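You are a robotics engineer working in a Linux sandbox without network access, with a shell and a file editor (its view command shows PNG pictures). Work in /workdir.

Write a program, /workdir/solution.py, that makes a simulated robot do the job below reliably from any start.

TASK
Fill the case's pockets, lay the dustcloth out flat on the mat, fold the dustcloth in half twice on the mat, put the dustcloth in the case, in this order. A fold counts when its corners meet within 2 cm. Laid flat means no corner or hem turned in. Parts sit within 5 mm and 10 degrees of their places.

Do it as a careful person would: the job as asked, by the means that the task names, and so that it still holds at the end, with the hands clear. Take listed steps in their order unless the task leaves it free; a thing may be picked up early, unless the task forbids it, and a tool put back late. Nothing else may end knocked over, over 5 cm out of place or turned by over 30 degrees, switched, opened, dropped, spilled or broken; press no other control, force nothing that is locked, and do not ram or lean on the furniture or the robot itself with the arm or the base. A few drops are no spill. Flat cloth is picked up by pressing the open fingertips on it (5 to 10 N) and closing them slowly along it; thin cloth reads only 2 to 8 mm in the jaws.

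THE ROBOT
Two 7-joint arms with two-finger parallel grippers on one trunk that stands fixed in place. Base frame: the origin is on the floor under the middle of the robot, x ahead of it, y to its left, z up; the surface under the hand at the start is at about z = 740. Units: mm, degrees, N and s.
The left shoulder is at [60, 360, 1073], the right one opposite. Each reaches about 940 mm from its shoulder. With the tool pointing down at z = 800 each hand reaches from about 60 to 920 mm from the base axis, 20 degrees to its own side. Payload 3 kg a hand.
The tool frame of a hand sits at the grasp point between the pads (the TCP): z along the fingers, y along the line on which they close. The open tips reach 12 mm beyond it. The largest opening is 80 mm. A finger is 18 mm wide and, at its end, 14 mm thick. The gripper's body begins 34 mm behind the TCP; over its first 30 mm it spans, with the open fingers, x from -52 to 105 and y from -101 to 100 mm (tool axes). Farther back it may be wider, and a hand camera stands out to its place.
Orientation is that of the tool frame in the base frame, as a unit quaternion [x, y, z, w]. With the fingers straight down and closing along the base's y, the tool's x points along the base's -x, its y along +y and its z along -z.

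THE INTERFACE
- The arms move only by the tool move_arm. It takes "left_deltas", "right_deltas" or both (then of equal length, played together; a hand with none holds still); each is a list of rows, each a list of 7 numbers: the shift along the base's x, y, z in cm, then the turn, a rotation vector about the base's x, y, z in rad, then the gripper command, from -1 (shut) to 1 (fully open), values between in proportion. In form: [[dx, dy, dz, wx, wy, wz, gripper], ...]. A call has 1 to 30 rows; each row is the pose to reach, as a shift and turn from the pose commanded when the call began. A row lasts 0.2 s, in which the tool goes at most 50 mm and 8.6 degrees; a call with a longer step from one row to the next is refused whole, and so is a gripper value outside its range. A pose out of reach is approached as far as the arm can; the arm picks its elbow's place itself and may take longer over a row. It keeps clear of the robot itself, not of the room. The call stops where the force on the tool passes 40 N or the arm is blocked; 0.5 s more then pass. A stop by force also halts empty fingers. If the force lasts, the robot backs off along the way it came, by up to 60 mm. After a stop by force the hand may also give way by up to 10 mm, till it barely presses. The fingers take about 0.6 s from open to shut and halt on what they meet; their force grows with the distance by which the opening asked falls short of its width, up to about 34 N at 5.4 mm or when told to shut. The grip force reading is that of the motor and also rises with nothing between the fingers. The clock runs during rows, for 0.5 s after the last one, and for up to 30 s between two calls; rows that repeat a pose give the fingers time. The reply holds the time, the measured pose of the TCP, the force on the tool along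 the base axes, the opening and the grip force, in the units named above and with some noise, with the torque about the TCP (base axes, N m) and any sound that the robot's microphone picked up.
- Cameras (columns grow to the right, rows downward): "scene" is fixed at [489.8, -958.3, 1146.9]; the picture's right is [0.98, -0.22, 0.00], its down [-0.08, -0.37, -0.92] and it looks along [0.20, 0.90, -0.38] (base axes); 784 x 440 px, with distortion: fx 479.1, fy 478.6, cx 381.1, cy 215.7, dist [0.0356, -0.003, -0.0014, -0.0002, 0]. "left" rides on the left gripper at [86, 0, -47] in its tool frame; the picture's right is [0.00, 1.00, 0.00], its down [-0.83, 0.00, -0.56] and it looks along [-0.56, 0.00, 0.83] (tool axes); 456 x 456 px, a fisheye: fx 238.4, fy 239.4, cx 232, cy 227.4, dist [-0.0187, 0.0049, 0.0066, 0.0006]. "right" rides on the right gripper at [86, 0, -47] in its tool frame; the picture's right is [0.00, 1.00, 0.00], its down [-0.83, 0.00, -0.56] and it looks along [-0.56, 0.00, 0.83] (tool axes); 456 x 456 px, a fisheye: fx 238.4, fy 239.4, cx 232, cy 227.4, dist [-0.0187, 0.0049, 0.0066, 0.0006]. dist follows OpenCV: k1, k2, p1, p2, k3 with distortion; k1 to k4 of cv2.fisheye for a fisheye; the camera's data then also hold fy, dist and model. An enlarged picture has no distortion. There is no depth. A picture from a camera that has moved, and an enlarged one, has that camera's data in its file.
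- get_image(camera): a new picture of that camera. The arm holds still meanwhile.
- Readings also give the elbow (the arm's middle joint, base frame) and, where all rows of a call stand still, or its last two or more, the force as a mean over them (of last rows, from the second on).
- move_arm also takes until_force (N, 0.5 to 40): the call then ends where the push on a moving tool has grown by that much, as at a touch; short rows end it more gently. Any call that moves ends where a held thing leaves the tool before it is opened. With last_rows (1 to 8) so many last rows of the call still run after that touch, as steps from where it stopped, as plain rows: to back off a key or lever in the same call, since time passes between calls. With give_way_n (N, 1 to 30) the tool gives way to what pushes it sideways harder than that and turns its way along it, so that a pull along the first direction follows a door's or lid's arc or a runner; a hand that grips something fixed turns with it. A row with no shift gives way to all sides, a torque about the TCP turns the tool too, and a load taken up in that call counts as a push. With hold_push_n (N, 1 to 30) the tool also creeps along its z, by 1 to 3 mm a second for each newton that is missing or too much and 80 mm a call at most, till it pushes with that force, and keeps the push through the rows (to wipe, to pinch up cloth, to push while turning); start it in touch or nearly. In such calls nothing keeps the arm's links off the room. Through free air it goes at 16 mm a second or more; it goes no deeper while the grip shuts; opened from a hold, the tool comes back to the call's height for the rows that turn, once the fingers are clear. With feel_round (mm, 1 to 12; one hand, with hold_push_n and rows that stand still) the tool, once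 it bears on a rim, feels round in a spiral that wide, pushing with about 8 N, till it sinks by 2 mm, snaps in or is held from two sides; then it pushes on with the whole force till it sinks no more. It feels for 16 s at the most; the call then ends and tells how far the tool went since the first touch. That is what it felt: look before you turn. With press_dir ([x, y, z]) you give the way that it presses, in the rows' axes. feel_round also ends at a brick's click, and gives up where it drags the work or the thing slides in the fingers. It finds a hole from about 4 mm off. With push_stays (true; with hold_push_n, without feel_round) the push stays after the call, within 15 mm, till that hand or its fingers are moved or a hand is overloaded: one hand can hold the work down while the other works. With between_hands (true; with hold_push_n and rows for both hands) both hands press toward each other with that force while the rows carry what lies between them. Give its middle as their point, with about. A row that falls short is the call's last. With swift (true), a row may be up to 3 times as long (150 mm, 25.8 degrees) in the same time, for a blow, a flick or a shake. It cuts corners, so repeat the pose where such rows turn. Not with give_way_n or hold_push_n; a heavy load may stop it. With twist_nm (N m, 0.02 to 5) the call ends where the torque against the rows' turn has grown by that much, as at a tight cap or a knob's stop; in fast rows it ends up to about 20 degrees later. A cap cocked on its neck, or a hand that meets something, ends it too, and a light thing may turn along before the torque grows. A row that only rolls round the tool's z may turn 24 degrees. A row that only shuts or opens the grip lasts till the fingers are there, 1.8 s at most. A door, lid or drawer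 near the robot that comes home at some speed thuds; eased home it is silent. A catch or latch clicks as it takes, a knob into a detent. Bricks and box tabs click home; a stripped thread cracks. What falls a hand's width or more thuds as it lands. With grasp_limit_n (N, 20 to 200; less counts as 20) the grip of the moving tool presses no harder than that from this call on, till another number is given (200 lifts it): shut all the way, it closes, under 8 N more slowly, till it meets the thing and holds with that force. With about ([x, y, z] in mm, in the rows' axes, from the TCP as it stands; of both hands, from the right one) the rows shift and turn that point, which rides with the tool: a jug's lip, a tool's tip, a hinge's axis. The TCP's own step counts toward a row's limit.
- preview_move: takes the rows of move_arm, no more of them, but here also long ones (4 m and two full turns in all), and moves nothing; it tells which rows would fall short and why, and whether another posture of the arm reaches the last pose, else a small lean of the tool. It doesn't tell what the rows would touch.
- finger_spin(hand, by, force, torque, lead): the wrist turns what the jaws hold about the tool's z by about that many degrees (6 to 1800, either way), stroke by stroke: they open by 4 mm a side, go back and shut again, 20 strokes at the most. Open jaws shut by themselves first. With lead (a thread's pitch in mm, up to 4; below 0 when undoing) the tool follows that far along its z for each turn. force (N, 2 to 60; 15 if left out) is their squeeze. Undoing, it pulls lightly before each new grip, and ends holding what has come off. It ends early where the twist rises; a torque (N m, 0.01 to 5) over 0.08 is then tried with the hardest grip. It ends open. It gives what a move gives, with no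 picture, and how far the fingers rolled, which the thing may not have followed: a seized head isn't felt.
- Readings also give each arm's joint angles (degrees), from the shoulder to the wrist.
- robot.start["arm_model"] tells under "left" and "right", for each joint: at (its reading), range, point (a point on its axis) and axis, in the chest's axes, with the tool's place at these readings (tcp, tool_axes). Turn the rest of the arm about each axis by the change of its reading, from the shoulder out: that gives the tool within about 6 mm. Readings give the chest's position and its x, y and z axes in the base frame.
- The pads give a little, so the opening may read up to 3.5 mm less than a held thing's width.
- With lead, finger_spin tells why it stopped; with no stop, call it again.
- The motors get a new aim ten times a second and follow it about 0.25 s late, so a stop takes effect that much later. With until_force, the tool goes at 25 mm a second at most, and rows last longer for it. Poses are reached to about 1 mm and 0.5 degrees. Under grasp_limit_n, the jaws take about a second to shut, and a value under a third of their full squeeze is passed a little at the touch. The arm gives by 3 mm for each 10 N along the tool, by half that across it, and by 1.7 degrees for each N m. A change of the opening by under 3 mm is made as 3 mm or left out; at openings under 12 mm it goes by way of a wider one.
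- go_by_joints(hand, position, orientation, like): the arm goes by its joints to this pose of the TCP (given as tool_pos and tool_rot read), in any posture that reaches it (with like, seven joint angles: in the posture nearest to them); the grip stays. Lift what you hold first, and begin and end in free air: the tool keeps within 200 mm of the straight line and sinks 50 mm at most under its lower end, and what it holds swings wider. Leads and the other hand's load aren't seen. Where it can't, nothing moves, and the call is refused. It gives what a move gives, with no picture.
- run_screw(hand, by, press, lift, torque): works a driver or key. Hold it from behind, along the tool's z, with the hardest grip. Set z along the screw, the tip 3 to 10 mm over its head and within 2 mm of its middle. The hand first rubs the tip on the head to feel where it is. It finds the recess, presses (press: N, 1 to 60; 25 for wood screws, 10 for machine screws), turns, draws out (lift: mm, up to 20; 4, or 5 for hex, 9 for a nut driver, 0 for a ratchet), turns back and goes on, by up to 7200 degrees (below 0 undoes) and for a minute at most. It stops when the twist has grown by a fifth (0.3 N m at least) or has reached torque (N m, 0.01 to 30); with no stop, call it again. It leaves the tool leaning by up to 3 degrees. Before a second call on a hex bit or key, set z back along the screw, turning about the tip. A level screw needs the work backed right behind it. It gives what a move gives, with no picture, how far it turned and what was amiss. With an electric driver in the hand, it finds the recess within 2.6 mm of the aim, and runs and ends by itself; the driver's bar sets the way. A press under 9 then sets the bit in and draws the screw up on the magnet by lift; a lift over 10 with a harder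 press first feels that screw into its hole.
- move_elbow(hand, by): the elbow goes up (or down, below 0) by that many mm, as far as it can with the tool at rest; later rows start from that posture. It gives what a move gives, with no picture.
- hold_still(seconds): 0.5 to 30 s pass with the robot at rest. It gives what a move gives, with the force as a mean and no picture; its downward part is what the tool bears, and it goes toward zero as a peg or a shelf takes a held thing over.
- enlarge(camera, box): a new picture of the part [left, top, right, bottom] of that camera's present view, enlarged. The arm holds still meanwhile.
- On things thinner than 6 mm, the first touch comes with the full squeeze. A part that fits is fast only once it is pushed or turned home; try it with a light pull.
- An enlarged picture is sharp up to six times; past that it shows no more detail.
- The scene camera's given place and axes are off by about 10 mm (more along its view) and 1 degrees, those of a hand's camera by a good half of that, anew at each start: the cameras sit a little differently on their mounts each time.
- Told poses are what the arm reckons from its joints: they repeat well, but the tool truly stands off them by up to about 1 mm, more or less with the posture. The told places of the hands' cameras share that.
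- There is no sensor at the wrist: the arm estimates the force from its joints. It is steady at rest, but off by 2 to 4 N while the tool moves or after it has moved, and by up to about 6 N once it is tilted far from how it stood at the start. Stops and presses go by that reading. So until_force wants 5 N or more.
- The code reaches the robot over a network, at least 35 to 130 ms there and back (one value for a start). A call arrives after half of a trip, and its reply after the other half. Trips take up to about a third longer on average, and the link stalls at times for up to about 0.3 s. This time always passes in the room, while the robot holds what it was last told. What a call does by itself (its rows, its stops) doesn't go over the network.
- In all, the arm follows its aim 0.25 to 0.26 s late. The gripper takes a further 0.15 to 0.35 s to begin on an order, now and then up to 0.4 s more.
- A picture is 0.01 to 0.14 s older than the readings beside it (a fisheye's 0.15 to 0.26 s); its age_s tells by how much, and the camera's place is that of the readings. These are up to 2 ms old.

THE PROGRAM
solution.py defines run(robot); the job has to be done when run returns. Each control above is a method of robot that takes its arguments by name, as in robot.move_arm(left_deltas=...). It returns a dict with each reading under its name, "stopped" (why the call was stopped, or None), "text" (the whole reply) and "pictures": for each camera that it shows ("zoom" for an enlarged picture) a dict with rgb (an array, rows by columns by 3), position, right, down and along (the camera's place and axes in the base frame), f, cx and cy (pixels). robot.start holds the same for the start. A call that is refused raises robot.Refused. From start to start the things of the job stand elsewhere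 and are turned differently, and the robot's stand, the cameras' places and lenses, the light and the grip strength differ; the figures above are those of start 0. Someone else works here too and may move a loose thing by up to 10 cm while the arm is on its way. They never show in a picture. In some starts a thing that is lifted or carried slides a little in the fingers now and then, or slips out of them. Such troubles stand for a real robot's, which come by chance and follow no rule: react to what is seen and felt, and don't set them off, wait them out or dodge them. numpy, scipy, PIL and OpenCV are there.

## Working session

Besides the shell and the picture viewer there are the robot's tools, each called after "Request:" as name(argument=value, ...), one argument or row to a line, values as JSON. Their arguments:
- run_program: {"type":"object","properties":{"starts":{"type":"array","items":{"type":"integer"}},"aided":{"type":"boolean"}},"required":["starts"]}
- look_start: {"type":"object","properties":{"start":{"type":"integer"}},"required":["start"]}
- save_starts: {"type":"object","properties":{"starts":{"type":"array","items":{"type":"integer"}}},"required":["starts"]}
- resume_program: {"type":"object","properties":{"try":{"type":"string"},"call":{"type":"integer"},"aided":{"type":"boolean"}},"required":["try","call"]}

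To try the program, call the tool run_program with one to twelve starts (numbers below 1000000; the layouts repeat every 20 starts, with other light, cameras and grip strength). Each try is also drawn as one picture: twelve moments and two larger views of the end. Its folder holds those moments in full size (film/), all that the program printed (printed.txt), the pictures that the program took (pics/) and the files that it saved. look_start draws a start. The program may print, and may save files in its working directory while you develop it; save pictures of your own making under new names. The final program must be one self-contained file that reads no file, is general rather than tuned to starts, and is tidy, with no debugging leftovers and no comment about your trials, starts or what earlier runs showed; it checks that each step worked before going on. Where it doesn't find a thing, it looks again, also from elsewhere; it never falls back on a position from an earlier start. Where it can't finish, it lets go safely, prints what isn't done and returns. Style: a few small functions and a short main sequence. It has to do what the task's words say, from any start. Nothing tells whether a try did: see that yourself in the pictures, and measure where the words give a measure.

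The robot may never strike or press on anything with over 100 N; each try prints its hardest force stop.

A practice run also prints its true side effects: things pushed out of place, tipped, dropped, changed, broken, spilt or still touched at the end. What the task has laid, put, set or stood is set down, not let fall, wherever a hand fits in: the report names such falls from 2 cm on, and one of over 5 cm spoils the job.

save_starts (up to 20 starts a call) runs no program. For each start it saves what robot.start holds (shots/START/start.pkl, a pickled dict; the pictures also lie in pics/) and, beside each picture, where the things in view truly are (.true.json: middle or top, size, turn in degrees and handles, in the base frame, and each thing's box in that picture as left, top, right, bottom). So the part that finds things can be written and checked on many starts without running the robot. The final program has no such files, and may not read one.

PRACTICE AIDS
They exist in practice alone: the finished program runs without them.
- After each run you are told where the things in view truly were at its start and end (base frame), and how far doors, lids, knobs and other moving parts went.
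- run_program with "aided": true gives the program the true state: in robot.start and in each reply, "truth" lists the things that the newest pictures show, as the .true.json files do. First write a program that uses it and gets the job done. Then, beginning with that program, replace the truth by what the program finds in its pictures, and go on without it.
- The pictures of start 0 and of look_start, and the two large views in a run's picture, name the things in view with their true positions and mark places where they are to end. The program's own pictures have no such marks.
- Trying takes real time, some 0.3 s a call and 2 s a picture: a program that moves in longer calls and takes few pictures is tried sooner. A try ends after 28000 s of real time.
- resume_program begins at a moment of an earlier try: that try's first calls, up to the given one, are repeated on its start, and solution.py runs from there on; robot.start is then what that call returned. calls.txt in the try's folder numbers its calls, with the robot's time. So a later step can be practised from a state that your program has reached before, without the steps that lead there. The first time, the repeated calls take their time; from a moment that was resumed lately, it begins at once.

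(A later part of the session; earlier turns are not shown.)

View /workdir/runs/002_start0/pics/001_zoom.png

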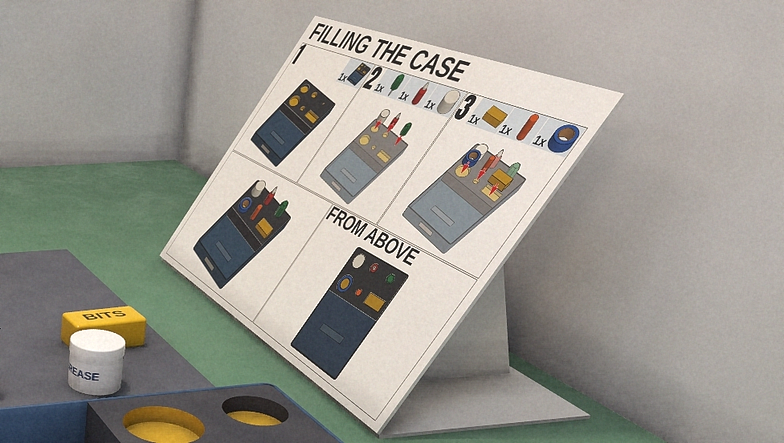

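```bash
cd /workdir/runs/002_start0/pics && python3 -c "
from PIL import Image
fs=['005_zoom','008_right','011_zoom','013_left','014_zoom','018_zoom']
W=Image.new('RGB',(456*3,456*2))
for i,f in enumerate(fs):
    im=Image.open(f+'.png'); print(im.size); W.paste(im,((i%3)*456,(i//3)*456))
W.save('/tmp/a.png')
"; cat 011_zoom.json 014_zoom.json 018_zoom.json
```

```text
(456, 456)
(456, 456)
(456, 456)
(456, 456)
(456, 456)
(456, 456)
{"position": [751.6, -407.9, 932.7], "right": [0.0005, 1.0, -0.0018], "down": [0.9111, 0.0004, 0.412], "along": [0.412, -0.0018, -0.9111], "f": 202.6, "cx": 232.0, "cy": 300.8, "age_s": 0.225}{"position": [654.9, 320.5, 1004.3], "right": [0.0029, 1.0, -0.0032], "down": [0.9696, -0.002, 0.2447], "along": [0.2447, -0.0038, -0.9696], "f": 297.8, "cx": 232.4, "cy": 322.0, "age_s": 0.245}{"position": [655.8, -100.3, 1004.8], "right": [-0.0004, 1.0, 0.0015], "down": [0.9697, 0.0, 0.244], "along": [0.244, 0.0015, -0.9697], "f": 180.4, "cx": 232.2, "cy": 308.6, "age_s": 0.231}
```

View /tmp/a.png

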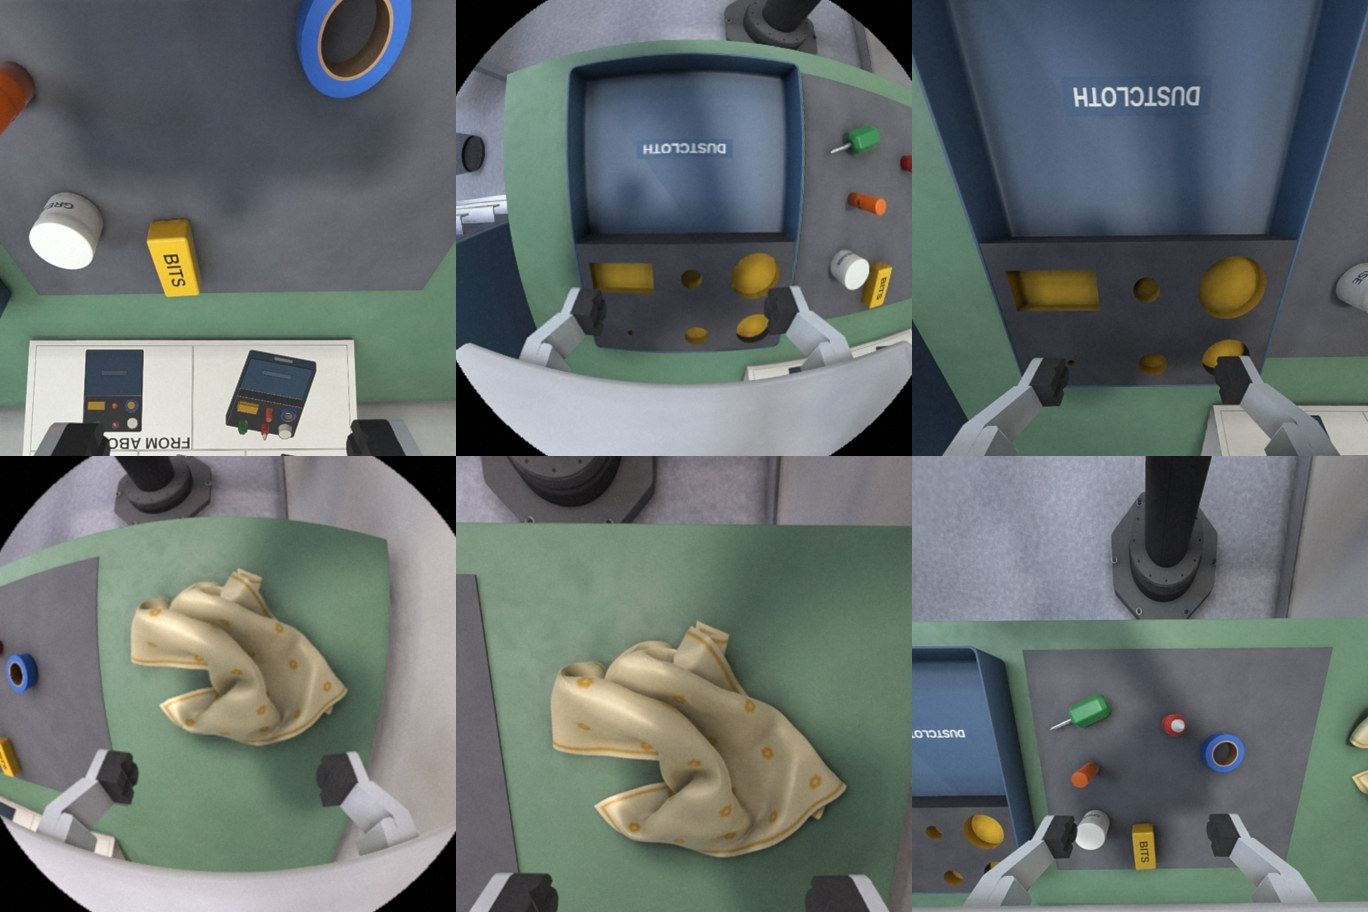

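```bash
mkdir -p /workdir/dev && cd /workdir && cat > dev/lib.py <<'EOF'
import numpy as np, cv2, json, pickle
from scipy.spatial.transform import Rotation as Rot
SHOULDER={'left':np.array([60,360,1073.]),'right':np.array([60,-360,1073.])}
def tool(yaw=0., lean=0., flip=False, roll=0.):
    """fingers lean by `lean` toward heading `yaw`; camera on the near side (far side when flip)."""
    R = Rot.from_euler('z',yaw,degrees=True)*Rot.from_euler('y',-lean,degrees=True)*Rot.from_quat([0,1,0,0])
    return R*Rot.from_euler('z',(180 if flip else 0)+roll,degrees=True)
class Bot:
    def __init__(s,robot,log=False):
        s.r=robot; s.last=robot.start; s.grip={'left':1.,'right':1.}; s.log=log; s.shots=[]
    def pose(s,h): return np.array(s.last[h+'_tool_pos']), Rot.from_quat(s.last[h+'_tool_rot'])
    def call(s,name,**k):
        r=getattr(s.r,name)(**k)
        if 'left_tool_pos' in r: s.last=r
        return r
    def rows(s,h,ps,Rs,gs):
        p0,R0=s.pose(h)
        return [list(map(float,np.r_[(np.array(p)-p0)/10,(R*R0.inv()).as_rotvec(),g])) for p,R,g in zip(ps,Rs,gs)]
    def go(s,h,p=None,R=None,g=None,step=45,turn=8,**k):
        return s.go2({h:(p,R,g)},step,turn,**k)
    def go2(s,goals,step=45,turn=8,**k):
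        plan={};n=1
        for h,(p,R,g) in goals.items():
            p0,R0=s.pose(h)
            d=np.zeros(3) if p is None else np.array(p,float)-p0
            w=np.zeros(3) if R is None else (R*R0.inv()).as_rotvec()
            if g is not None: s.grip[h]=g
            plan[h]=(d,w); n=max(n,int(np.ceil(np.linalg.norm(d)/step)),int(np.ceil(np.degrees(np.linalg.norm(w))/turn)))
        done=0
        while done<n:
            m=min(30,n-done)
            r=s.call('move_arm',**{h+'_deltas':[list(map(float,np.r_[d*i/n/10,w*i/n,s.grip[h]])) for i in range(1,m+1)] for h,(d,w) in plan.items()},**k)
            done+=m
            if r['stopped']: break
        if s.log or r['stopped']:
            for h,(p,R,g) in goals.items():
                p1,R1=s.pose(h)
                print('go',h,'t',r['time'],p1,'err',None if p is None else np.round(p1-p,1),None if R is None else round(np.degrees((R1*R.inv()).magnitude()),1),'F',r[h+'_contact_force'],'w',r[h+'_width'],'J',r[h+'_joint angles'],r['stopped'])
        return r
    def jaws(s,h,g,n=3,**k):
        s.grip[h]=g
        r=s.call('move_arm',**{h+'_deltas':[[0,0,0,0,0,0,float(g)]]*n},**k)
        if s.log: print('jaws',h,r[h+'_tool_pos'],r[h+'_width'],r[h+'_grasp_force'],r[h+'_contact_force'],r['stopped'])
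        return r
    def snap(s,cam,box=None,tag=''):
        r=s.call('get_image',camera=cam) if box is None else s.call('enlarge',camera=cam,box=list(box))
        p=dict(r['pictures'][cam if box is None else 'zoom']); p['cam']=cam; p['tag']=tag; p['truth']=r.get('truth'); p['read']={k:v for k,v in s.last.items() if k not in('pictures','text','arm_model')}
        s.shots.append(p); return p
    def save(s,name='shots.pkl'): pickle.dump(s.shots,open(name,'wb'))
EOF
cat > solution.py <<'EOF'
import sys; sys.path.insert(0,'/workdir/dev')
from lib import *
def run(robot):
    b=Bot(robot,True)
    r=robot.get_image(camera='right'); print(r.keys(), r['text'])
    print(robot.preview_move(right_deltas=[[30,-20,-20,0,0,0,1],[40,-20,-20,0,0,0,1]]))
    b.go('left',[500,300,1050],tool(0,0))
    b.go('right',[600,-100,1100],tool(0,30))
    b.snap('right'); b.snap('right',[170,170,290,290],'card')
    b.go('right',[650,-410,980],tool(0,-10)); b.snap('right')
    b.go('right',[780,-410,900],tool(0,0)); b.snap('right')
    b.go('right',[760,-340,920],tool(60,0)); b.snap('right')
    b.go('right',[760,-470,920],tool(-60,0)); b.snap('right')
    b.go('right',[760,-470,920],tool(0,0))
    b.go('right',[760,-380,900],tool(90,0)); b.snap('right')
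    b.go('right',[740,-410,900],tool(0,15,roll=-170)); b.snap('right')
    b.go('right',[780,-410,880],tool(0,30,roll=-180)); b.snap('right')
    b.snap('right',[110,80,350,320])
    for y in (-340,-410,-490):
        b.go('right',[790,y,850],tool(0,30,roll=-180)); b.snap('right'); b.snap('right',[140,110,330,300])
    b.go('right',[600,-300,950],tool(0,0,roll=-90))
    b.snap('scene')
    b.go('right',[600,-500,1000],tool(0,0))
    b.snap('scene'); b.snap('scene',[250,0,560,260])
    b.go('right',[600,-500,1000],tool(-90,0))
    b.snap('scene');b.snap('scene',[250,0,560,260])
    b.save()
EOF
```

```text
(no output)
```

Request:
run_program(
  starts=[0],
)

```text
start 0: the program ran to its end; ended at 36 s after 39 calls; force stops 0; side effects: none; picture: runs/003_start0/film.png
truly, at the start (base frame, mm): grease pot middle [825.0, -180.0, 763.0], turned -66.0 degrees; thread lock bottle middle [665.0, -59.0, 782.0], turned 81.0 degrees; tape roll middle [706.0, 16.0, 754.0], turned 122.0 degrees; wax stick middle [729.0, -178.0, 773.0], turned 35.0 degrees; bit box middle [864.0, -99.0, 756.0], turned 4.0 degrees; short screwdriver middle [653.0, -189.0, 756.0], turned -157.0 degrees; dustcloth middle [688.0, 324.0, 758.0], its own corners [[596.0, 329.0, 741.0], [684.0, 242.0, 741.0], [751.0, 237.0, 741.0], [733.0, 454.0, 741.0]], 28% lying open; mat top [745.0, -50.0, 742.0], turned -90.0 degrees; case top [676.0, -410.0, 744.0], turned -90.0 degrees; blue kit case middle [750.0, -410.0, 763.0], turned -90.0 degrees
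truly, at the end (base frame, mm): grease pot middle [825.0, -180.0, 763.0], turned -66.0 degrees; thread lock bottle middle [665.0, -59.0, 782.0], turned 81.0 degrees; tape roll middle [706.0, 16.0, 754.0], turned 122.0 degrees; wax stick middle [729.0, -178.0, 773.0], turned 35.0 degrees; bit box middle [864.0, -99.0, 756.0], turned 4.0 degrees; short screwdriver middle [653.0, -189.0, 756.0], turned -157.0 degrees; dustcloth middle [688.0, 324.0, 758.0], its own corners [[596.0, 329.0, 741.0], [684.0, 242.0, 741.0], [751.0, 237.0, 741.0], [733.0, 454.0, 741.0]], 28% lying open; mat top [745.0, -50.0, 742.0], turned -90.0 degrees; case top [676.0, -410.0, 744.0], turned -90.0 degrees; blue kit case middle [750.0, -410.0, 763.0], turned -90.0 degrees
 0.0 degrees; no clear posture reaches the last pose from here)', 'right hand would fall short': 'row 1, 2 (row 1: the arm is stretched; short by 25.0 mm and 0.0 degrees; no clear posture reaches the last pose from here)', 'pictures': {}}
go left t 1.2 [ 499.3  300.  1049.6] err [-0.7  0.  -0.4] 0.2 F [-0.5, -0.1, 2.4] w 80.1 J [6.8, -16.5, 0.9, 139.9, 0.5, 56.6, 7.3] None
go right t 2.6 [ 600.4  -99.2 1100.1] err [0.4 0.8 0.1] 0.2 F [-1.4, -1.1, 1.0] w 80.1 J [15.6, -3.0, 11.5, 126.5, -24.9, 31.7, 45.9] None
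go right t 4.8 [ 649.8 -411.2  980.7] err [-0.2 -1.2  0.7] 0.5 F [0.0, 0.4, -0.1] w 80.1 J [-0.7, 18.2, -4.4, 106.1, 0.6, 65.5, -5.8] None
go right t 6.2 [ 780.  -408.9  900. ] err [0.  1.1 0. ] 0.4 F [-1.0, -1.9, 1.3] w 80.1 J [-1.3, 41.5, -3.3, 82.8, 2.5, 56.1, -5.2] None
go right t 8.5 [ 760.  -340.9  919.1] err [ 0.  -0.9 -0.9] 0.2 F [-0.9, -0.1, 0.1] w 80.1 J [-5.3, 36.0, 8.3, 89.6, -5.9, 54.8, -54.9] None
go right t 12.1 [ 759.7 -469.7  920.1] err [-0.3  0.3  0.1] 0.5 F [-0.2, 0.7, 1.2] w 80.1 J [2.3, 37.9, -14.0, 87.1, 10.3, 56.0, 45.7] None
go right t 14.3 [ 759.7 -470.3  920.7] err [-0.3 -0.3  0.7] 0.4 F [-0.7, 0.8, 0.8] w 80.1 J [-6.2, 37.0, -3.4, 87.3, 2.4, 55.5, -10.6] None
go right t 17.2 [ 760.3 -379.7  900.1] err [0.3 0.3 0.1] 0.5 F [-1.1, 0.9, 0.8] w 80.1 J [-12.6, 38.2, 13.5, 89.7, -10.7, 53.3, -85.8] None
go right t 20.0 [ 740.5 -410.3  899.4] err [ 0.5 -0.3 -0.6] 0.3 F [0.1, -0.6, -0.4] w 80.1 J [-30.7, 32.9, 27.6, 107.8, -25.8, 29.7, -157.8] None
go right t 21.4 [ 780.5 -409.7  880.3] err [0.5 0.3 0.3] 0.2 F [-0.7, -1.2, -1.0] w 80.1 J [-25.6, 38.8, 19.8, 106.0, -38.2, 9.0, -156.8] None
go right t 23.2 [ 789.3 -341.1  849.8] err [-0.7 -1.1 -0.2] 0.2 F [1.0, -0.9, -1.3] w 80.1 J [-12.2, 42.0, 11.1, 103.0, -39.0, 6.9, -148.2] None
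go right t 25.0 [ 790.8 -407.9  849.6] err [ 0.8  2.1 -0.4] 0.2 F [-0.6, -1.2, 0.3] w 80.1 J [-22.3, 43.4, 16.4, 102.4, -38.3, 7.4, -156.2] None
go right t 26.2 [ 789.1 -489.7  850.3] err [-0.9  0.3  0.3] 0.5 F [-1.1, -1.9, -0.3] w 80.1 J [-34.5, 46.1, 23.5, 100.0, -36.9, 10.2, -166.8] None
go right t 30.2 [ 600.2 -301.   950. ] err [ 0.2 -1.   0. ] 0.3 F [-2.2, 0.3, 0.4] w 80.1 J [-10.1, 8.8, 16.5, 127.1, -3.9, 44.6, -81.2] None
go right t 33.2 [ 600.4 -500.5  999.8] err [ 0.4 -0.5 -0.2] 0.3 F [-1.6, 0.4, 0.9] w 80.1 J [-16.7, 6.3, 2.2, 121.8, -0.3, 51.8, -14.1] None
go right t 36.2 [ 599.9 -499.7 1000.2] err [-0.1  0.3  0.2] 0.3 F [-1.3, -1.7, 0.4] w 80.1 J [-11.8, 6.1, -2.8, 121.8, 0.6, 51.9, 75.1] None
```

```bash
cd /workdir && head -5 runs/003_start0/printed.txt | cut -c1-900; cat > dev/sheet.py <<'EOF'
import sys,pickle,numpy as np,cv2
def sheet(ims,out,cols=3,size=None,labels=None):
    if size: ims=[cv2.resize(i,(int(i.shape[1]*size/i.shape[0]),size),interpolation=cv2.INTER_AREA) for i in ims]
    h=max(i.shape[0] for i in ims); w=max(i.shape[1] for i in ims)
    rows=(len(ims)+cols-1)//cols
    W=np.zeros((rows*h,cols*w,3),np.uint8)
    for k,i in enumerate(ims):
        if i.ndim==2: i=np.dstack([i]*3)
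        i=np.ascontiguousarray(i).astype(np.uint8)
        if labels: cv2.putText(i,str(labels[k]),(3,14),cv2.FONT_HERSHEY_SIMPLEX,0.5,(255,0,255),1,cv2.LINE_AA)
        W[k//cols*h:k//cols*h+i.shape[0],k%cols*w:k%cols*w+i.shape[1]]=i
    cv2.imwrite(out,W[...,::-1])
if __name__=='__main__':
    S=pickle.load(open(sys.argv[1],'rb'))
    idx=eval(sys.argv[2]) if len(sys.argv)>2 and sys.argv[2]!='all' else range(len(S))
    sheet([S[i]['rgb'] for i in idx],'/tmp/a.png',int(sys.argv[3]) if len(sys.argv)>3 else 3,int(sys.argv[4]) if len(sys.argv)>4 else None,[f"{i} {S[i].get('tag','')}" for i in idx])
EOF
python3 dev/sheet.py runs/003_start0/shots.pkl "[0,1,8,9,11,15]"; cp /tmp/a.png /tmp/b.png;  python3 dev/sheet.py runs/003_start0/shots.pkl "[16,17,18,20]" 2
```

```text
dict_keys(['stopped', 'text', 'taken', 'pictures']) taken
{'stopped': None, 'text': 'right hand would fall short: row 1, 2 (row 1: the arm is stretched; short by 25.0 mm and 0.0 degrees; no clear posture reaches the last pose from here)', 'right hand would fall short': 'row 1, 2 (row 1: the arm is stretched; short by 25.0 mm and 0.0 degrees; no clear posture reaches the last pose from here)', 'pictures': {}}
go left t 1.2 [ 499.3  300.  1049.6] err [-0.7  0.  -0.4] 0.2 F [-0.5, -0.1, 2.4] w 80.1 J [6.8, -16.5, 0.9, 139.9, 0.5, 56.6, 7.3] None
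go right t 2.6 [ 600.4  -99.2 1100.1] err [0.4 0.8 0.1] 0.2 F [-1.4, -1.1, 1.0] w 80.1 J [15.6, -3.0, 11.5, 126.5, -24.9, 31.7, 45.9] None
go right t 4.8 [ 649.8 -411.2  980.7] err [-0.2 -1.2  0.7] 0.5 F [0.0, 0.4, -0.1] w 80.1 J [-0.7, 18.2, -4.4, 106.1, 0.6, 65.5, -5.8] None
```

View /tmp/b.png

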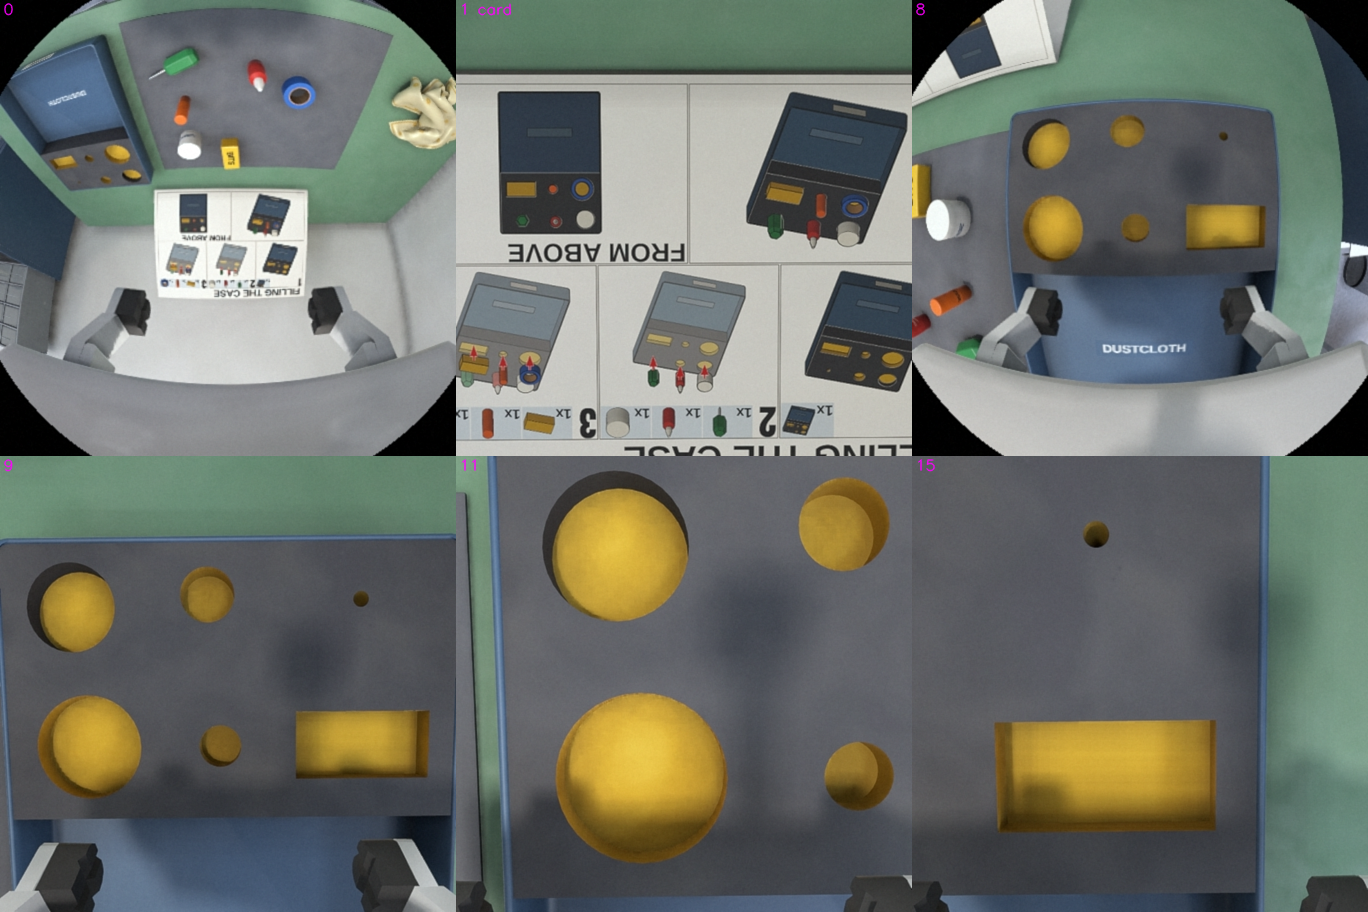

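View /tmp/a.png

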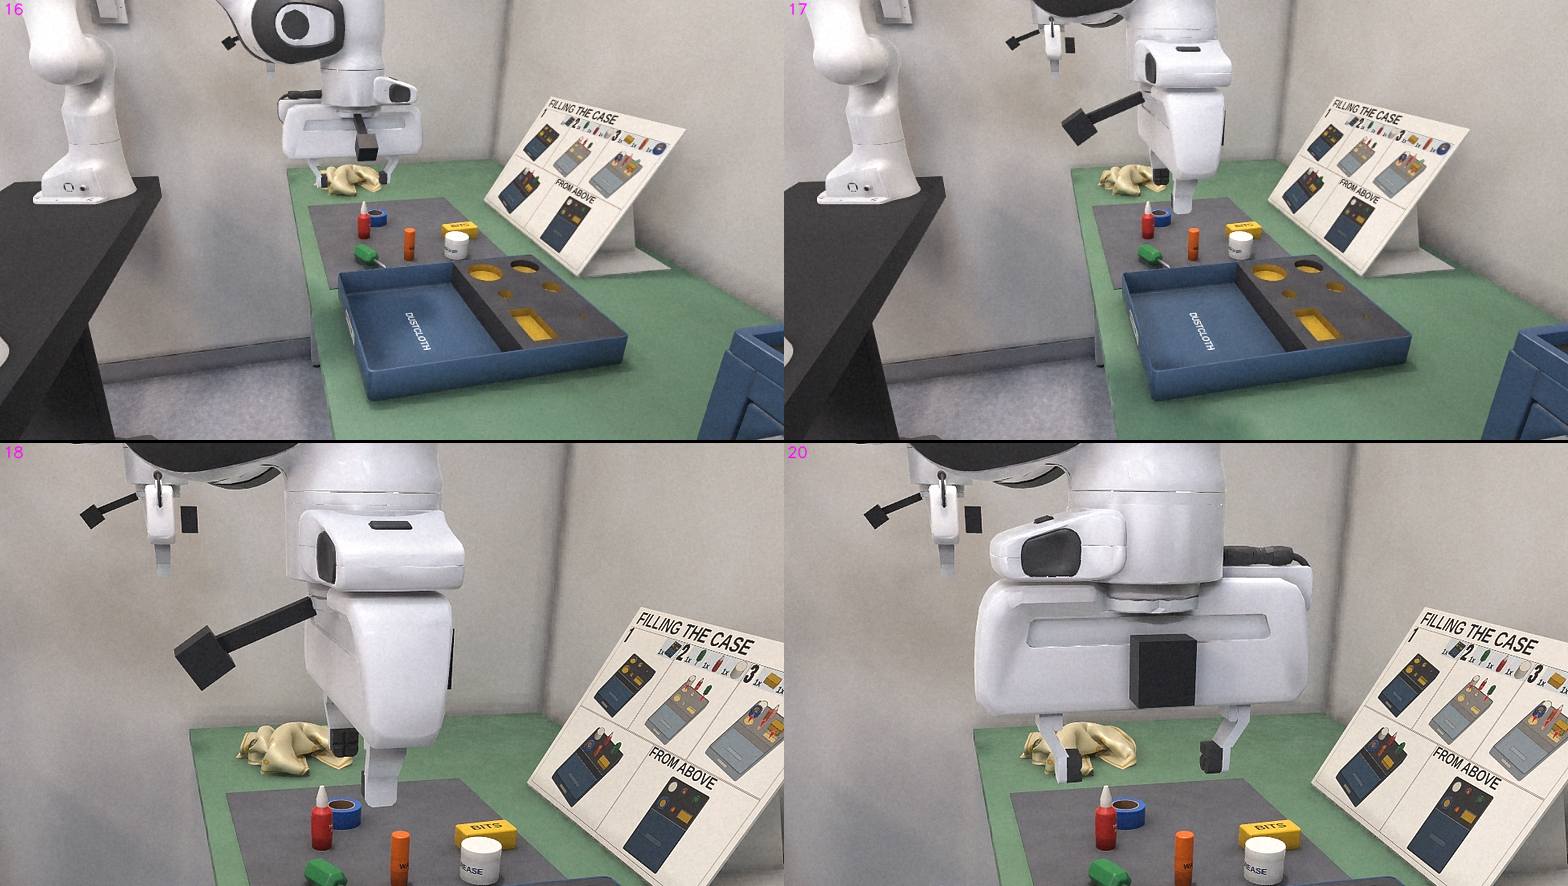

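```bash
cd /workdir && cat > dev/cam.py <<'EOF'
import numpy as np, cv2
from scipy.spatial.transform import Rotation as Rot
from scipy.optimize import least_squares
class View:
    def __init__(s,pic,mount=None):
        s.pic=pic; s.rgb=pic['rgb']
        s.told_at=np.array(pic['position'],float)
        s.told_axes=Rot.from_matrix(np.array([pic['right'],pic['down'],pic['along']],float).T).as_matrix()
        s.focal=np.array([pic['f'],pic.get('fy',pic['f'])]); s.centre=np.array([pic['cx'],pic['cy']])
        s.model=pic.get('model'); s.dist=np.array(pic.get('dist',[]),float)
        s.remount(np.zeros(6) if mount is None else mount)
    def remount(s,m):
        s.at=s.told_at+s.told_axes@m[:3]; s.axes=s.told_axes@Rot.from_rotvec(m[3:]).as_matrix(); return s
    def pixels(s,P):
        c=(np.asarray(P,float)-s.at)@s.axes
        z=c[...,2:]; 
        if s.model=='fisheye':
            r=np.hypot(c[...,:1],c[...,1:2])+1e-9; t=np.minimum(np.arctan2(r,z),1.4); k=s.dist; t2=t*t
            u=c[...,:2]/r*t*(1+t2*(k[0]+t2*(k[1]+t2*(k[2]+t2*k[3]))))
        else:
            u=c[...,:2]/np.maximum(z,1e-3)
            if s.model=='radial':
                k1,k2,p1,p2,k3=s.dist; u=np.clip(u,-1.5,1.5); x,y=u[...,0],u[...,1]; r2=x*x+y*y; g=1+r2*(k1+r2*(k2+r2*k3))
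                u=np.stack([x*g+2*p1*x*y+p2*(r2+2*x*x),y*g+p1*(r2+2*y*y)+2*p2*x*y],-1)
        return u*s.focal+s.centre
    def local(s,px):
        u=((np.asarray(px,float)-s.centre)/s.focal).reshape(-1,1,2)
        if s.model=='fisheye': u=cv2.fisheye.undistortPoints(u,np.eye(3),s.dist)
        elif s.model=='radial': u=cv2.undistortPoints(u,np.eye(3),s.dist)
        d=np.c_[u.reshape(-1,2),np.ones(len(u))]
        return d/np.linalg.norm(d,axis=1,keepdims=True)
    def rays(s,px): return s.local(px)@s.axes.T
    def onplane(s,px,z):
        d=s.rays(px); return s.at+d*((z-s.at[2])/d[:,2])[:,None]
    def sample(s,P,img=None):
        px=s.pixels(P).astype(np.float32)
        return cv2.remap(s.rgb if img is None else img,px[...,0],px[...,1],cv2.INTER_LINEAR)
def grid(x0,x1,y0,y1,z,res=1.):
    X,Y=np.meshgrid(np.arange(x1,x0,-res),np.arange(y1,y0,-res),indexing='ij')
    return np.dstack([X,Y,np.full_like(X,z,dtype=float)])
def free_mask(v):
    h,w=v.rgb.shape[:2]; yy,xx=np.mgrid[:h,:w]
    d=v.local(np.c_[xx.ravel(),yy.ravel()]).reshape(h,w,3)
    a=np.degrees(np.arctan2(d[...,1],d[...,2]))
    m=(d[...,2]>0.57)&((a<9)|((a<31)&(np.abs(d[...,0])<0.23)))
    m[:2]=m[-2:]=0; m[:,:2]=m[:,-2:]=0
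    return m.astype(np.uint8)*255
def calibrate(views,G,verbose=True):
    sift=cv2.SIFT_create(contrastThreshold=0.015,enable_precise_upscale=True); feats=[]
    for v in views:
        g=cv2.cvtColor(v.sample(G),cv2.COLOR_RGB2GRAY); m=cv2.erode((v.sample(G,free_mask(v))>250).astype(np.uint8),np.ones((7,7),np.uint8))
        k,d=sift.detectAndCompute(g,m)
        uv=np.array([q.pt for q in k]); P=G[0,0]+uv[:,:1]*(G[0,1]-G[0,0])+uv[:,1:]*(G[1,0]-G[0,0])
        feats.append((v.local(v.pixels(P)),d,P))
    I,J,A,B=[],[],[],[]
    for i in range(len(views)):
        for j in range(i):
            for m,n in cv2.BFMatcher().knnMatch(feats[i][1],feats[j][1],k=2):
                if m.distance<0.75*n.distance and np.linalg.norm(feats[i][2][m.queryIdx]-feats[j][2][m.trainIdx])<60:
                    I.append(i);J.append(j);A.append(feats[i][0][m.queryIdx]);B.append(feats[j][0][m.trainIdx])
    I,J,A,B=map(np.array,(I,J,A,B))
    def gaps(m):
        for v in views: v.remount(m)
        at=np.array([v.at for v in views]); ax=np.array([v.axes for v in views])
        a=np.einsum('nij,nj->ni',ax[I],A); b=np.einsum('nij,nj->ni',ax[J],B); n=np.cross(a,b)
        return np.sum(n*(at[I]-at[J]),1)/np.maximum(np.linalg.norm(n,axis=1),0.02)
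    m=np.zeros(6)
    for sc in (3,1,0.4):
        m=least_squares(lambda m:np.r_[gaps(m),m[:3]/20,m[3:]/0.04],m,loss='cauchy',f_scale=sc,x_scale=[1,1,1,.005,.005,.005]).x
    e=gaps(m)
    if verbose: print(len(I),'med',np.median(np.abs(e)).round(2),'mount',m[:3].round(2),np.degrees(m[3:]).round(2))
    return m
EOF
cat > /tmp/t.py <<'EOF'
import sys,pickle; sys.path.insert(0,'/workdir/dev')
from cam import *
from sheet import sheet
S=pickle.load(open('/workdir/runs/003_start0/shots.pkl','rb'))
G=grid(500,1000,-620,0,765,0.8)
for idx in ([2,3,4,5,6,7,8,9,10,11,12,13,14,15],[2,3,4,5,6,7,8],[2,4,5,7],[2,3,6,8],[0,2,6,8]):
    m=calibrate([View(S[i]) for i in idx],G)
m=calibrate([View(S[i]) for i in range(2,16)],G)
np.save('/tmp/m0.npy',m)
for z in (784,):
    G=grid(740,940,-550,-270,z,0.6)
    sheet([View(S[i],m).sample(G) for i in (3,4,5,6,9,11)],'/tmp/a.png')
EOF
python3 /tmp/t.py
```

```text
1315 med 0.92 mount [  1.3    4.81 -11.79] [-0.16  0.36  0.53]
859 med 0.66 mount [  1.18   5.67 -12.29] [-0.07  0.38  0.54]
212 med 0.3 mount [ 1.84  2.23 -7.99] [-0.11  0.28  0.5 ]
198 med 0.49 mount [ 2.84  3.15 -9.53] [ 0.86 -0.19 -1.1 ]
120 med 0.29 mount [  3.36   6.85 -13.72] [ 0.44 -0.11  0.15]
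1315 med 0.92 mount [  1.3    4.81 -11.79] [-0.16  0.36  0.53]
```

View /tmp/a.png

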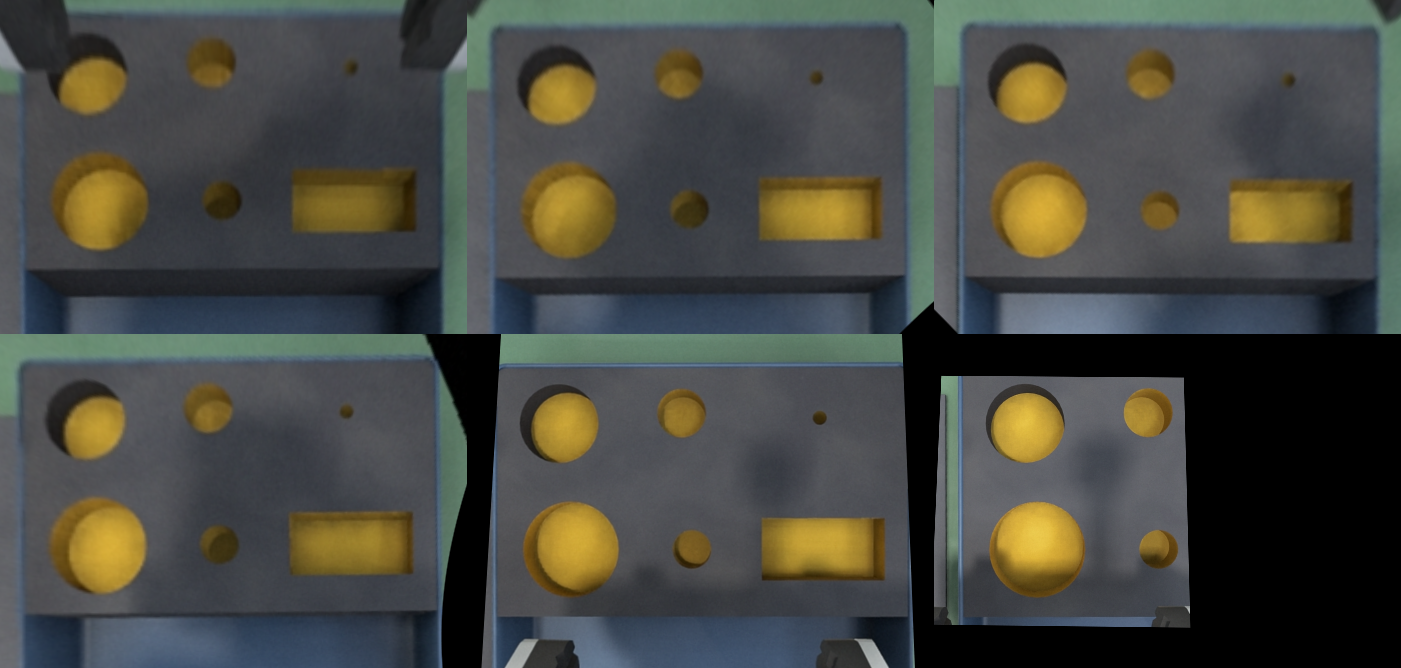

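```bash
cd /workdir && python3 - <<'EOF'
s=open('dev/lib.py').read()
s=s.replace("    def snap(s,cam,box=None,tag=''):\n","    def snap(s,cam,box=None,tag='',wait=0.6):\n        if wait: s.call('hold_still',seconds=wait)\n")
open('dev/lib.py','w').write(s)
EOF
cat > solution.py <<'EOF'
import sys; sys.path.insert(0,'/workdir/dev')
from lib import *
def run(robot):
    b=Bot(robot,True)
    b.go('left',[500,300,1050],tool(0,0))
    b.go('right',[600,-100,1100],tool(0,30))
    b.snap('right'); b.snap('right',[170,170,290,290],'card')
    b.go('right',[650,-410,980],tool(0,-10)); b.snap('right')
    b.go('right',[780,-410,900],tool(0,0)); b.snap('right')
    b.go('right',[760,-340,920],tool(60,0)); b.snap('right')
    b.go('right',[760,-470,920],tool(-60,0)); b.snap('right')
    b.go('right',[760,-470,920],tool(0,0))
    b.go('right',[760,-380,900],tool(90,0)); b.snap('right')
    b.go('right',[740,-410,900],tool(0,15,roll=-170)); b.snap('right')
    b.go('right',[780,-410,880],tool(0,30,roll=-180)); b.snap('right')
    b.snap('right',[110,80,350,320])
    for y in (-340,-410,-490):
        b.go('right',[790,y,850],tool(0,30,roll=-180)); b.snap('right'); b.snap('right',[140,110,330,300])
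    b.go('right',[650,-180,900],tool(0,30,roll=-180)); b.snap('right')
    b.go('right',[620,-190,850],tool(0,30,roll=-180)); b.snap('right'); b.snap('right',[140,110,330,300])
    b.go('right',[620,-190,880],tool(0,0,roll=-90)); b.snap('right')
    b.go('right',[640,-190,850],tool(-67,0,roll=0)); b.snap('right'); b.snap('right',[140,90,330,280])
    b.snap('scene',[330,180,480,290])
    b.save()
EOF
```

```text
(no output)
```

Request:
run_program(
  starts=[0],
)

```text
start 0: the program ran to its end; ended at 64 s after 63 calls; force stops 0; side effects: none; picture: runs/004_start0/film.png
truly, at the start (base frame, mm): grease pot middle [825.0, -180.0, 763.0], turned -66.0 degrees; thread lock bottle middle [665.0, -59.0, 782.0], turned 81.0 degrees; tape roll middle [706.0, 16.0, 754.0], turned 122.0 degrees; wax stick middle [729.0, -178.0, 773.0], turned 35.0 degrees; bit box middle [864.0, -99.0, 756.0], turned 4.0 degrees; short screwdriver middle [653.0, -189.0, 756.0], turned -157.0 degrees; dustcloth middle [688.0, 324.0, 758.0], its own corners [[596.0, 329.0, 741.0], [684.0, 242.0, 741.0], [751.0, 237.0, 741.0], [733.0, 454.0, 741.0]], 28% lying open; mat top [745.0, -50.0, 742.0], turned -90.0 degrees; case top [676.0, -410.0, 744.0], turned -90.0 degrees; blue kit case middle [750.0, -410.0, 763.0], turned -90.0 degrees
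truly, at the end (base frame, mm): grease pot middle [825.0, -180.0, 763.0], turned -66.0 degrees; thread lock bottle middle [665.0, -59.0, 782.0], turned 81.0 degrees; tape roll middle [706.0, 16.0, 754.0], turned 122.0 degrees; wax stick middle [729.0, -178.0, 773.0], turned 35.0 degrees; bit box middle [864.0, -99.0, 756.0], turned 4.0 degrees; short screwdriver middle [653.0, -189.0, 756.0], turned -157.0 degrees; dustcloth middle [688.0, 324.0, 758.0], its own corners [[596.0, 329.0, 741.0], [684.0, 242.0, 741.0], [751.0, 237.0, 741.0], [733.0, 454.0, 741.0]], 28% lying open; mat top [745.0, -50.0, 742.0], turned -90.0 degrees; case top [676.0, -410.0, 744.0], turned -90.0 degrees; blue kit case middle [750.0, -410.0, 763.0], turned -90.0 degrees
go left t 1.1 [ 499.4  300.5 1049.6] err [-0.6  0.5 -0.4] 0.2 F [-0.6, 0.1, 1.3] w 80.1 J [6.8, -16.5, 0.8, 139.9, 0.4, 56.6, 7.2] None
go right t 2.5 [ 599.7 -100.4 1100.1] err [-0.3 -0.4  0.1] 0.3 F [-1.0, -1.6, -0.3] w 80.1 J [15.6, -3.1, 11.4, 126.7, -24.9, 31.6, 45.9] None
go right t 7.0 [ 649.8 -410.4  980.3] err [-0.2 -0.4  0.3] 0.4 F [0.7, 0.7, 1.1] w 80.1 J [-0.7, 18.3, -4.4, 106.1, 0.7, 65.5, -5.7] None
go right t 9.6 [ 779.9 -409.7  900.1] err [-0.1  0.3  0.1] 0.6 F [-0.6, -0.1, 2.3] w 80.1 J [-1.4, 41.7, -3.3, 82.4, 2.5, 56.6, -5.1] None
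go right t 12.9 [ 760.4 -339.4  920. ] err [0.4 0.6 0. ] 0.2 F [-1.2, -2.0, 0.8] w 80.1 J [-5.2, 36.1, 8.4, 89.4, -5.9, 55.1, -55.1] None
go right t 17.6 [ 760.4 -470.   920.2] err [0.4 0.  0.2] 0.2 F [-0.7, -1.0, 0.1] w 80.1 J [2.1, 38.1, -13.9, 86.8, 10.4, 56.3, 45.4] None
go right t 21.0 [ 760.1 -470.   920.1] err [0.1 0.  0.1] 0.4 F [0.8, 0.4, 0.0] w 80.1 J [-6.2, 37.0, -3.4, 87.5, 2.4, 55.2, -10.4] None
go right t 23.9 [ 759.7 -379.9  899.6] err [-0.3  0.1 -0.4] 0.3 F [0.4, -1.0, -0.7] w 80.1 J [-12.6, 38.1, 13.4, 89.9, -10.6, 53.2, -85.5] None
go right t 27.8 [ 740.  -410.3  900.1] err [ 0.  -0.3  0.1] 0.3 F [0.1, 0.3, 0.1] w 80.1 J [-30.9, 32.8, 27.7, 108.1, -25.8, 29.3, -158.1] None
go right t 30.3 [ 779.5 -410.   880. ] err [-0.5  0.   0. ] 0.1 F [-0.1, -0.7, 2.1] w 80.1 J [-25.8, 38.7, 19.8, 106.2, -38.0, 9.1, -157.0] None
go right t 33.6 [ 790.5 -340.6  849.8] err [ 0.5 -0.6 -0.2] 0.2 F [-1.8, -1.8, 0.6] w 80.1 J [-13.4, 42.4, 12.4, 102.4, -41.4, 8.0, -146.4] None
go right t 37.2 [ 790.  -409.7  850.1] err [0.  0.3 0.1] 0.4 F [0.2, -0.4, 1.6] w 80.1 J [-21.2, 43.0, 15.1, 102.7, -37.3, 6.8, -156.8] None
go right t 40.5 [ 789.7 -489.7  850.4] err [-0.3  0.3  0.4] 0.3 F [0.8, 0.3, 0.5] w 80.1 J [-34.3, 46.2, 23.3, 100.1, -35.7, 9.6, -168.0] None
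go right t 45.8 [ 650.1 -180.2  899.9] err [ 0.1 -0.2 -0.1] 0.1 F [0.1, -2.2, 0.0] w 80.1 J [19.9, 20.8, -7.7, 127.1, -50.6, 4.8, -117.0] None
go right t 48.1 [ 620.  -190.   850.1] err [0.  0.  0.1] 0.3 F [-0.4, 1.4, 0.7] w 80.1 J [36.1, 27.1, -27.1, 128.0, -68.4, -5.2, -95.7] None
go right t 54.2 [ 620.1 -188.8  879.6] err [ 0.1  1.2 -0.4] 0.3 F [-0.9, -1.6, -0.5] w 80.1 J [15.8, 21.9, 1.3, 119.5, -1.1, 38.8, -72.1] None
go right t 60.0 [ 640.2 -190.2  850.5] err [ 0.2 -0.2  0.5] 0.4 F [-0.9, -1.0, 0.2] w 80.1 J [40.7, 30.4, -24.9, 114.8, 20.1, 38.9, 69.8] None
```

```bash
cd /workdir && sed -i 's/003_start0/004_start0/' /tmp/t.py && python3 /tmp/t.py
```

```text
1366 med 0.34 mount [  2.06   4.12 -12.32] [-0.19  0.17  0.59]
946 med 0.21 mount [  2.03   4.37 -12.45] [-0.16  0.18  0.59]
233 med 0.2 mount [ -0.2   12.   -23.04] [-0.16  0.57  0.96]
229 med 0.2 mount [  2.4    3.6  -12.05] [-0.12  0.09  0.54]
143 med 0.2 mount [  2.21   3.71 -12.12] [-0.22  0.15  0.64]
1366 med 0.34 mount [  2.06   4.12 -12.32] [-0.19  0.17  0.59]
```

```bash
cd /workdir && cat > /tmp/t.py <<'EOF'
import sys,pickle; sys.path.insert(0,'/workdir/dev')
from cam import *
from sheet import sheet
S=pickle.load(open('/workdir/runs/004_start0/shots.pkl','rb'))
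G=grid(500,1000,-620,0,765,0.8)
m=calibrate([View(S[i]) for i in [0,2,3,4,5,6,7,8,10,12,14]],G)
np.save('/tmp/m0.npy',m)
for z in (780,782,784,786):
  print(z)
  G=grid(740,940,-550,-270,z,0.25)
  for i in (3,4,5,6,7,8,9,11,13,15):
    im=View(S[i],m).sample(G).astype(float)
    y=(im[...,0]-im[...,2])/(im.sum(2)+10)
    mk=(y>0.14).astype(np.uint8)
    n,l,st,c=cv2.connectedComponentsWithStats(mk)
    out=[]
    for (px,py) in [(812,-330),(812,-403),(812,-481),(894,-397),(890,-479),(885,-324)]:
        k=l[int((940-px)*4),int((-270-py)*4)]
        if k: 
            out.append(f"({940-c[k][1]/4:.1f},{-270-c[k][0]/4:.1f} {st[k,3]/4:.1f}x{st[k,2]/4:.1f})")
        else: out.append('-')
    if z in(782,784): print(i,' '.join(out))
sheet([S[i]['rgb'] for i in (18,21)]+[S[22]['rgb']],'/tmp/a.png',3)
EOF
python3 /tmp/t.py
```

```text
1318 med 0.33 mount [  2.08   3.84 -12.19] [-0.23  0.17  0.58]
780
782
3 (815.3,-330.0 59.5x58.8) (815.8,-403.5 22.0x22.2) (815.6,-483.0 38.5x74.5) (897.7,-397.4 30.0x29.0) - (885.3,-325.7 37.0x42.5)
4 (814.6,-330.1 58.5x58.0) (814.8,-403.2 22.2x22.5) (814.7,-482.8 38.5x74.8) (896.8,-397.1 29.8x28.2) - (885.7,-325.6 39.0x43.0)
5 (814.8,-330.5 58.8x58.8) (814.7,-403.8 23.2x23.2) (814.8,-482.8 38.8x74.5) (897.1,-397.4 30.0x28.8) - (886.1,-325.3 39.2x44.0)
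6 (814.0,-328.8 58.5x58.8) (814.2,-402.1 22.8x22.2) (814.1,-481.8 38.0x74.5) (896.6,-396.1 30.2x29.0) - (886.2,-326.2 40.2x39.5)
7 (812.6,-329.9 58.0x59.0) (812.7,-403.3 22.8x23.0) (812.8,-482.6 38.2x74.8) (894.9,-397.1 29.8x29.0) (892.2,-480.6 6.8x7.0) (886.4,-325.9 43.5x42.2)
8 (812.3,-330.3 58.0x59.2) (812.3,-403.7 23.0x23.0) (812.6,-483.2 38.0x74.8) (894.8,-397.4 29.5x29.2) (892.0,-481.0 6.8x7.0) (886.6,-325.9 44.5x42.8)
9 (811.7,-330.5 58.5x58.5) (811.9,-404.1 23.0x23.2) (812.0,-483.7 38.2x75.0) (894.4,-397.8 29.8x29.2) (891.6,-481.5 8.0x7.8) (886.0,-326.6 43.2x41.5)
11 (811.4,-331.9 58.5x58.5) (811.5,-405.8 23.2x23.5) - (894.5,-399.5 29.8x29.8) - (885.7,-325.7 43.2x45.0)
13 - (811.6,-404.0 23.5x23.2) (811.7,-469.8 38.2x47.2) (894.5,-397.6 29.8x29.5) (891.7,-481.7 8.2x8.2) -
15 - - (811.6,-481.8 38.2x75.0) - (891.6,-479.7 8.0x8.2) -
784
3 (813.9,-330.9 58.8x58.0) (814.4,-403.5 21.8x22.2) (814.2,-482.2 38.0x73.8) (895.4,-397.5 29.8x28.8) - (883.2,-326.7 36.5x42.2)
4 (813.6,-330.9 58.0x57.2) (813.8,-403.3 22.2x22.2) (813.7,-482.1 38.0x74.0) (894.9,-397.3 29.5x28.0) (892.3,-480.0 6.2x6.2) (884.0,-326.5 38.8x42.5)
5 (813.9,-331.1 58.2x58.0) (813.7,-403.7 23.0x23.0) (813.8,-481.9 38.2x74.0) (895.3,-397.4 29.8x28.2) (892.5,-480.2 5.8x5.5) (884.4,-325.9 38.8x43.8)
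6 (813.4,-330.4 57.8x58.0) (813.6,-402.9 22.5x22.2) (813.5,-481.7 37.8x73.8) (895.0,-396.9 29.8x28.8) (892.2,-479.6 7.2x7.2) (884.7,-327.8 39.8x39.0)
7 (812.6,-330.9 57.5x58.5) (812.7,-403.5 22.8x22.8) (812.7,-482.0 37.8x74.0) (894.1,-397.4 29.5x29.0) (891.3,-480.1 6.8x7.0) (885.6,-326.9 43.0x41.8)
8 (812.4,-331.1 57.5x58.8) (812.4,-403.8 22.8x23.0) (812.7,-482.5 37.8x74.2) (894.1,-397.6 29.2x29.0) (891.3,-480.3 6.8x7.0) (886.0,-326.8 44.0x42.2)
9 (811.9,-331.3 57.8x58.0) (812.0,-404.2 23.0x23.0) (812.1,-483.0 37.5x74.2) (893.7,-397.9 29.2x29.0) (890.9,-480.8 7.8x7.8) (885.4,-327.5 43.0x41.2)
11 (811.7,-332.1 57.8x58.0) (811.9,-405.0 23.0x23.2) - (893.8,-398.8 29.2x29.2) - (885.1,-326.0 42.5x44.5)
13 - (811.9,-404.0 23.0x23.2) (812.0,-469.0 37.8x46.8) (893.8,-397.8 29.2x29.2) (891.0,-480.8 8.2x8.0) -
15 - - (811.9,-482.0 38.0x74.2) - (890.9,-479.9 8.0x8.0) -
786
```

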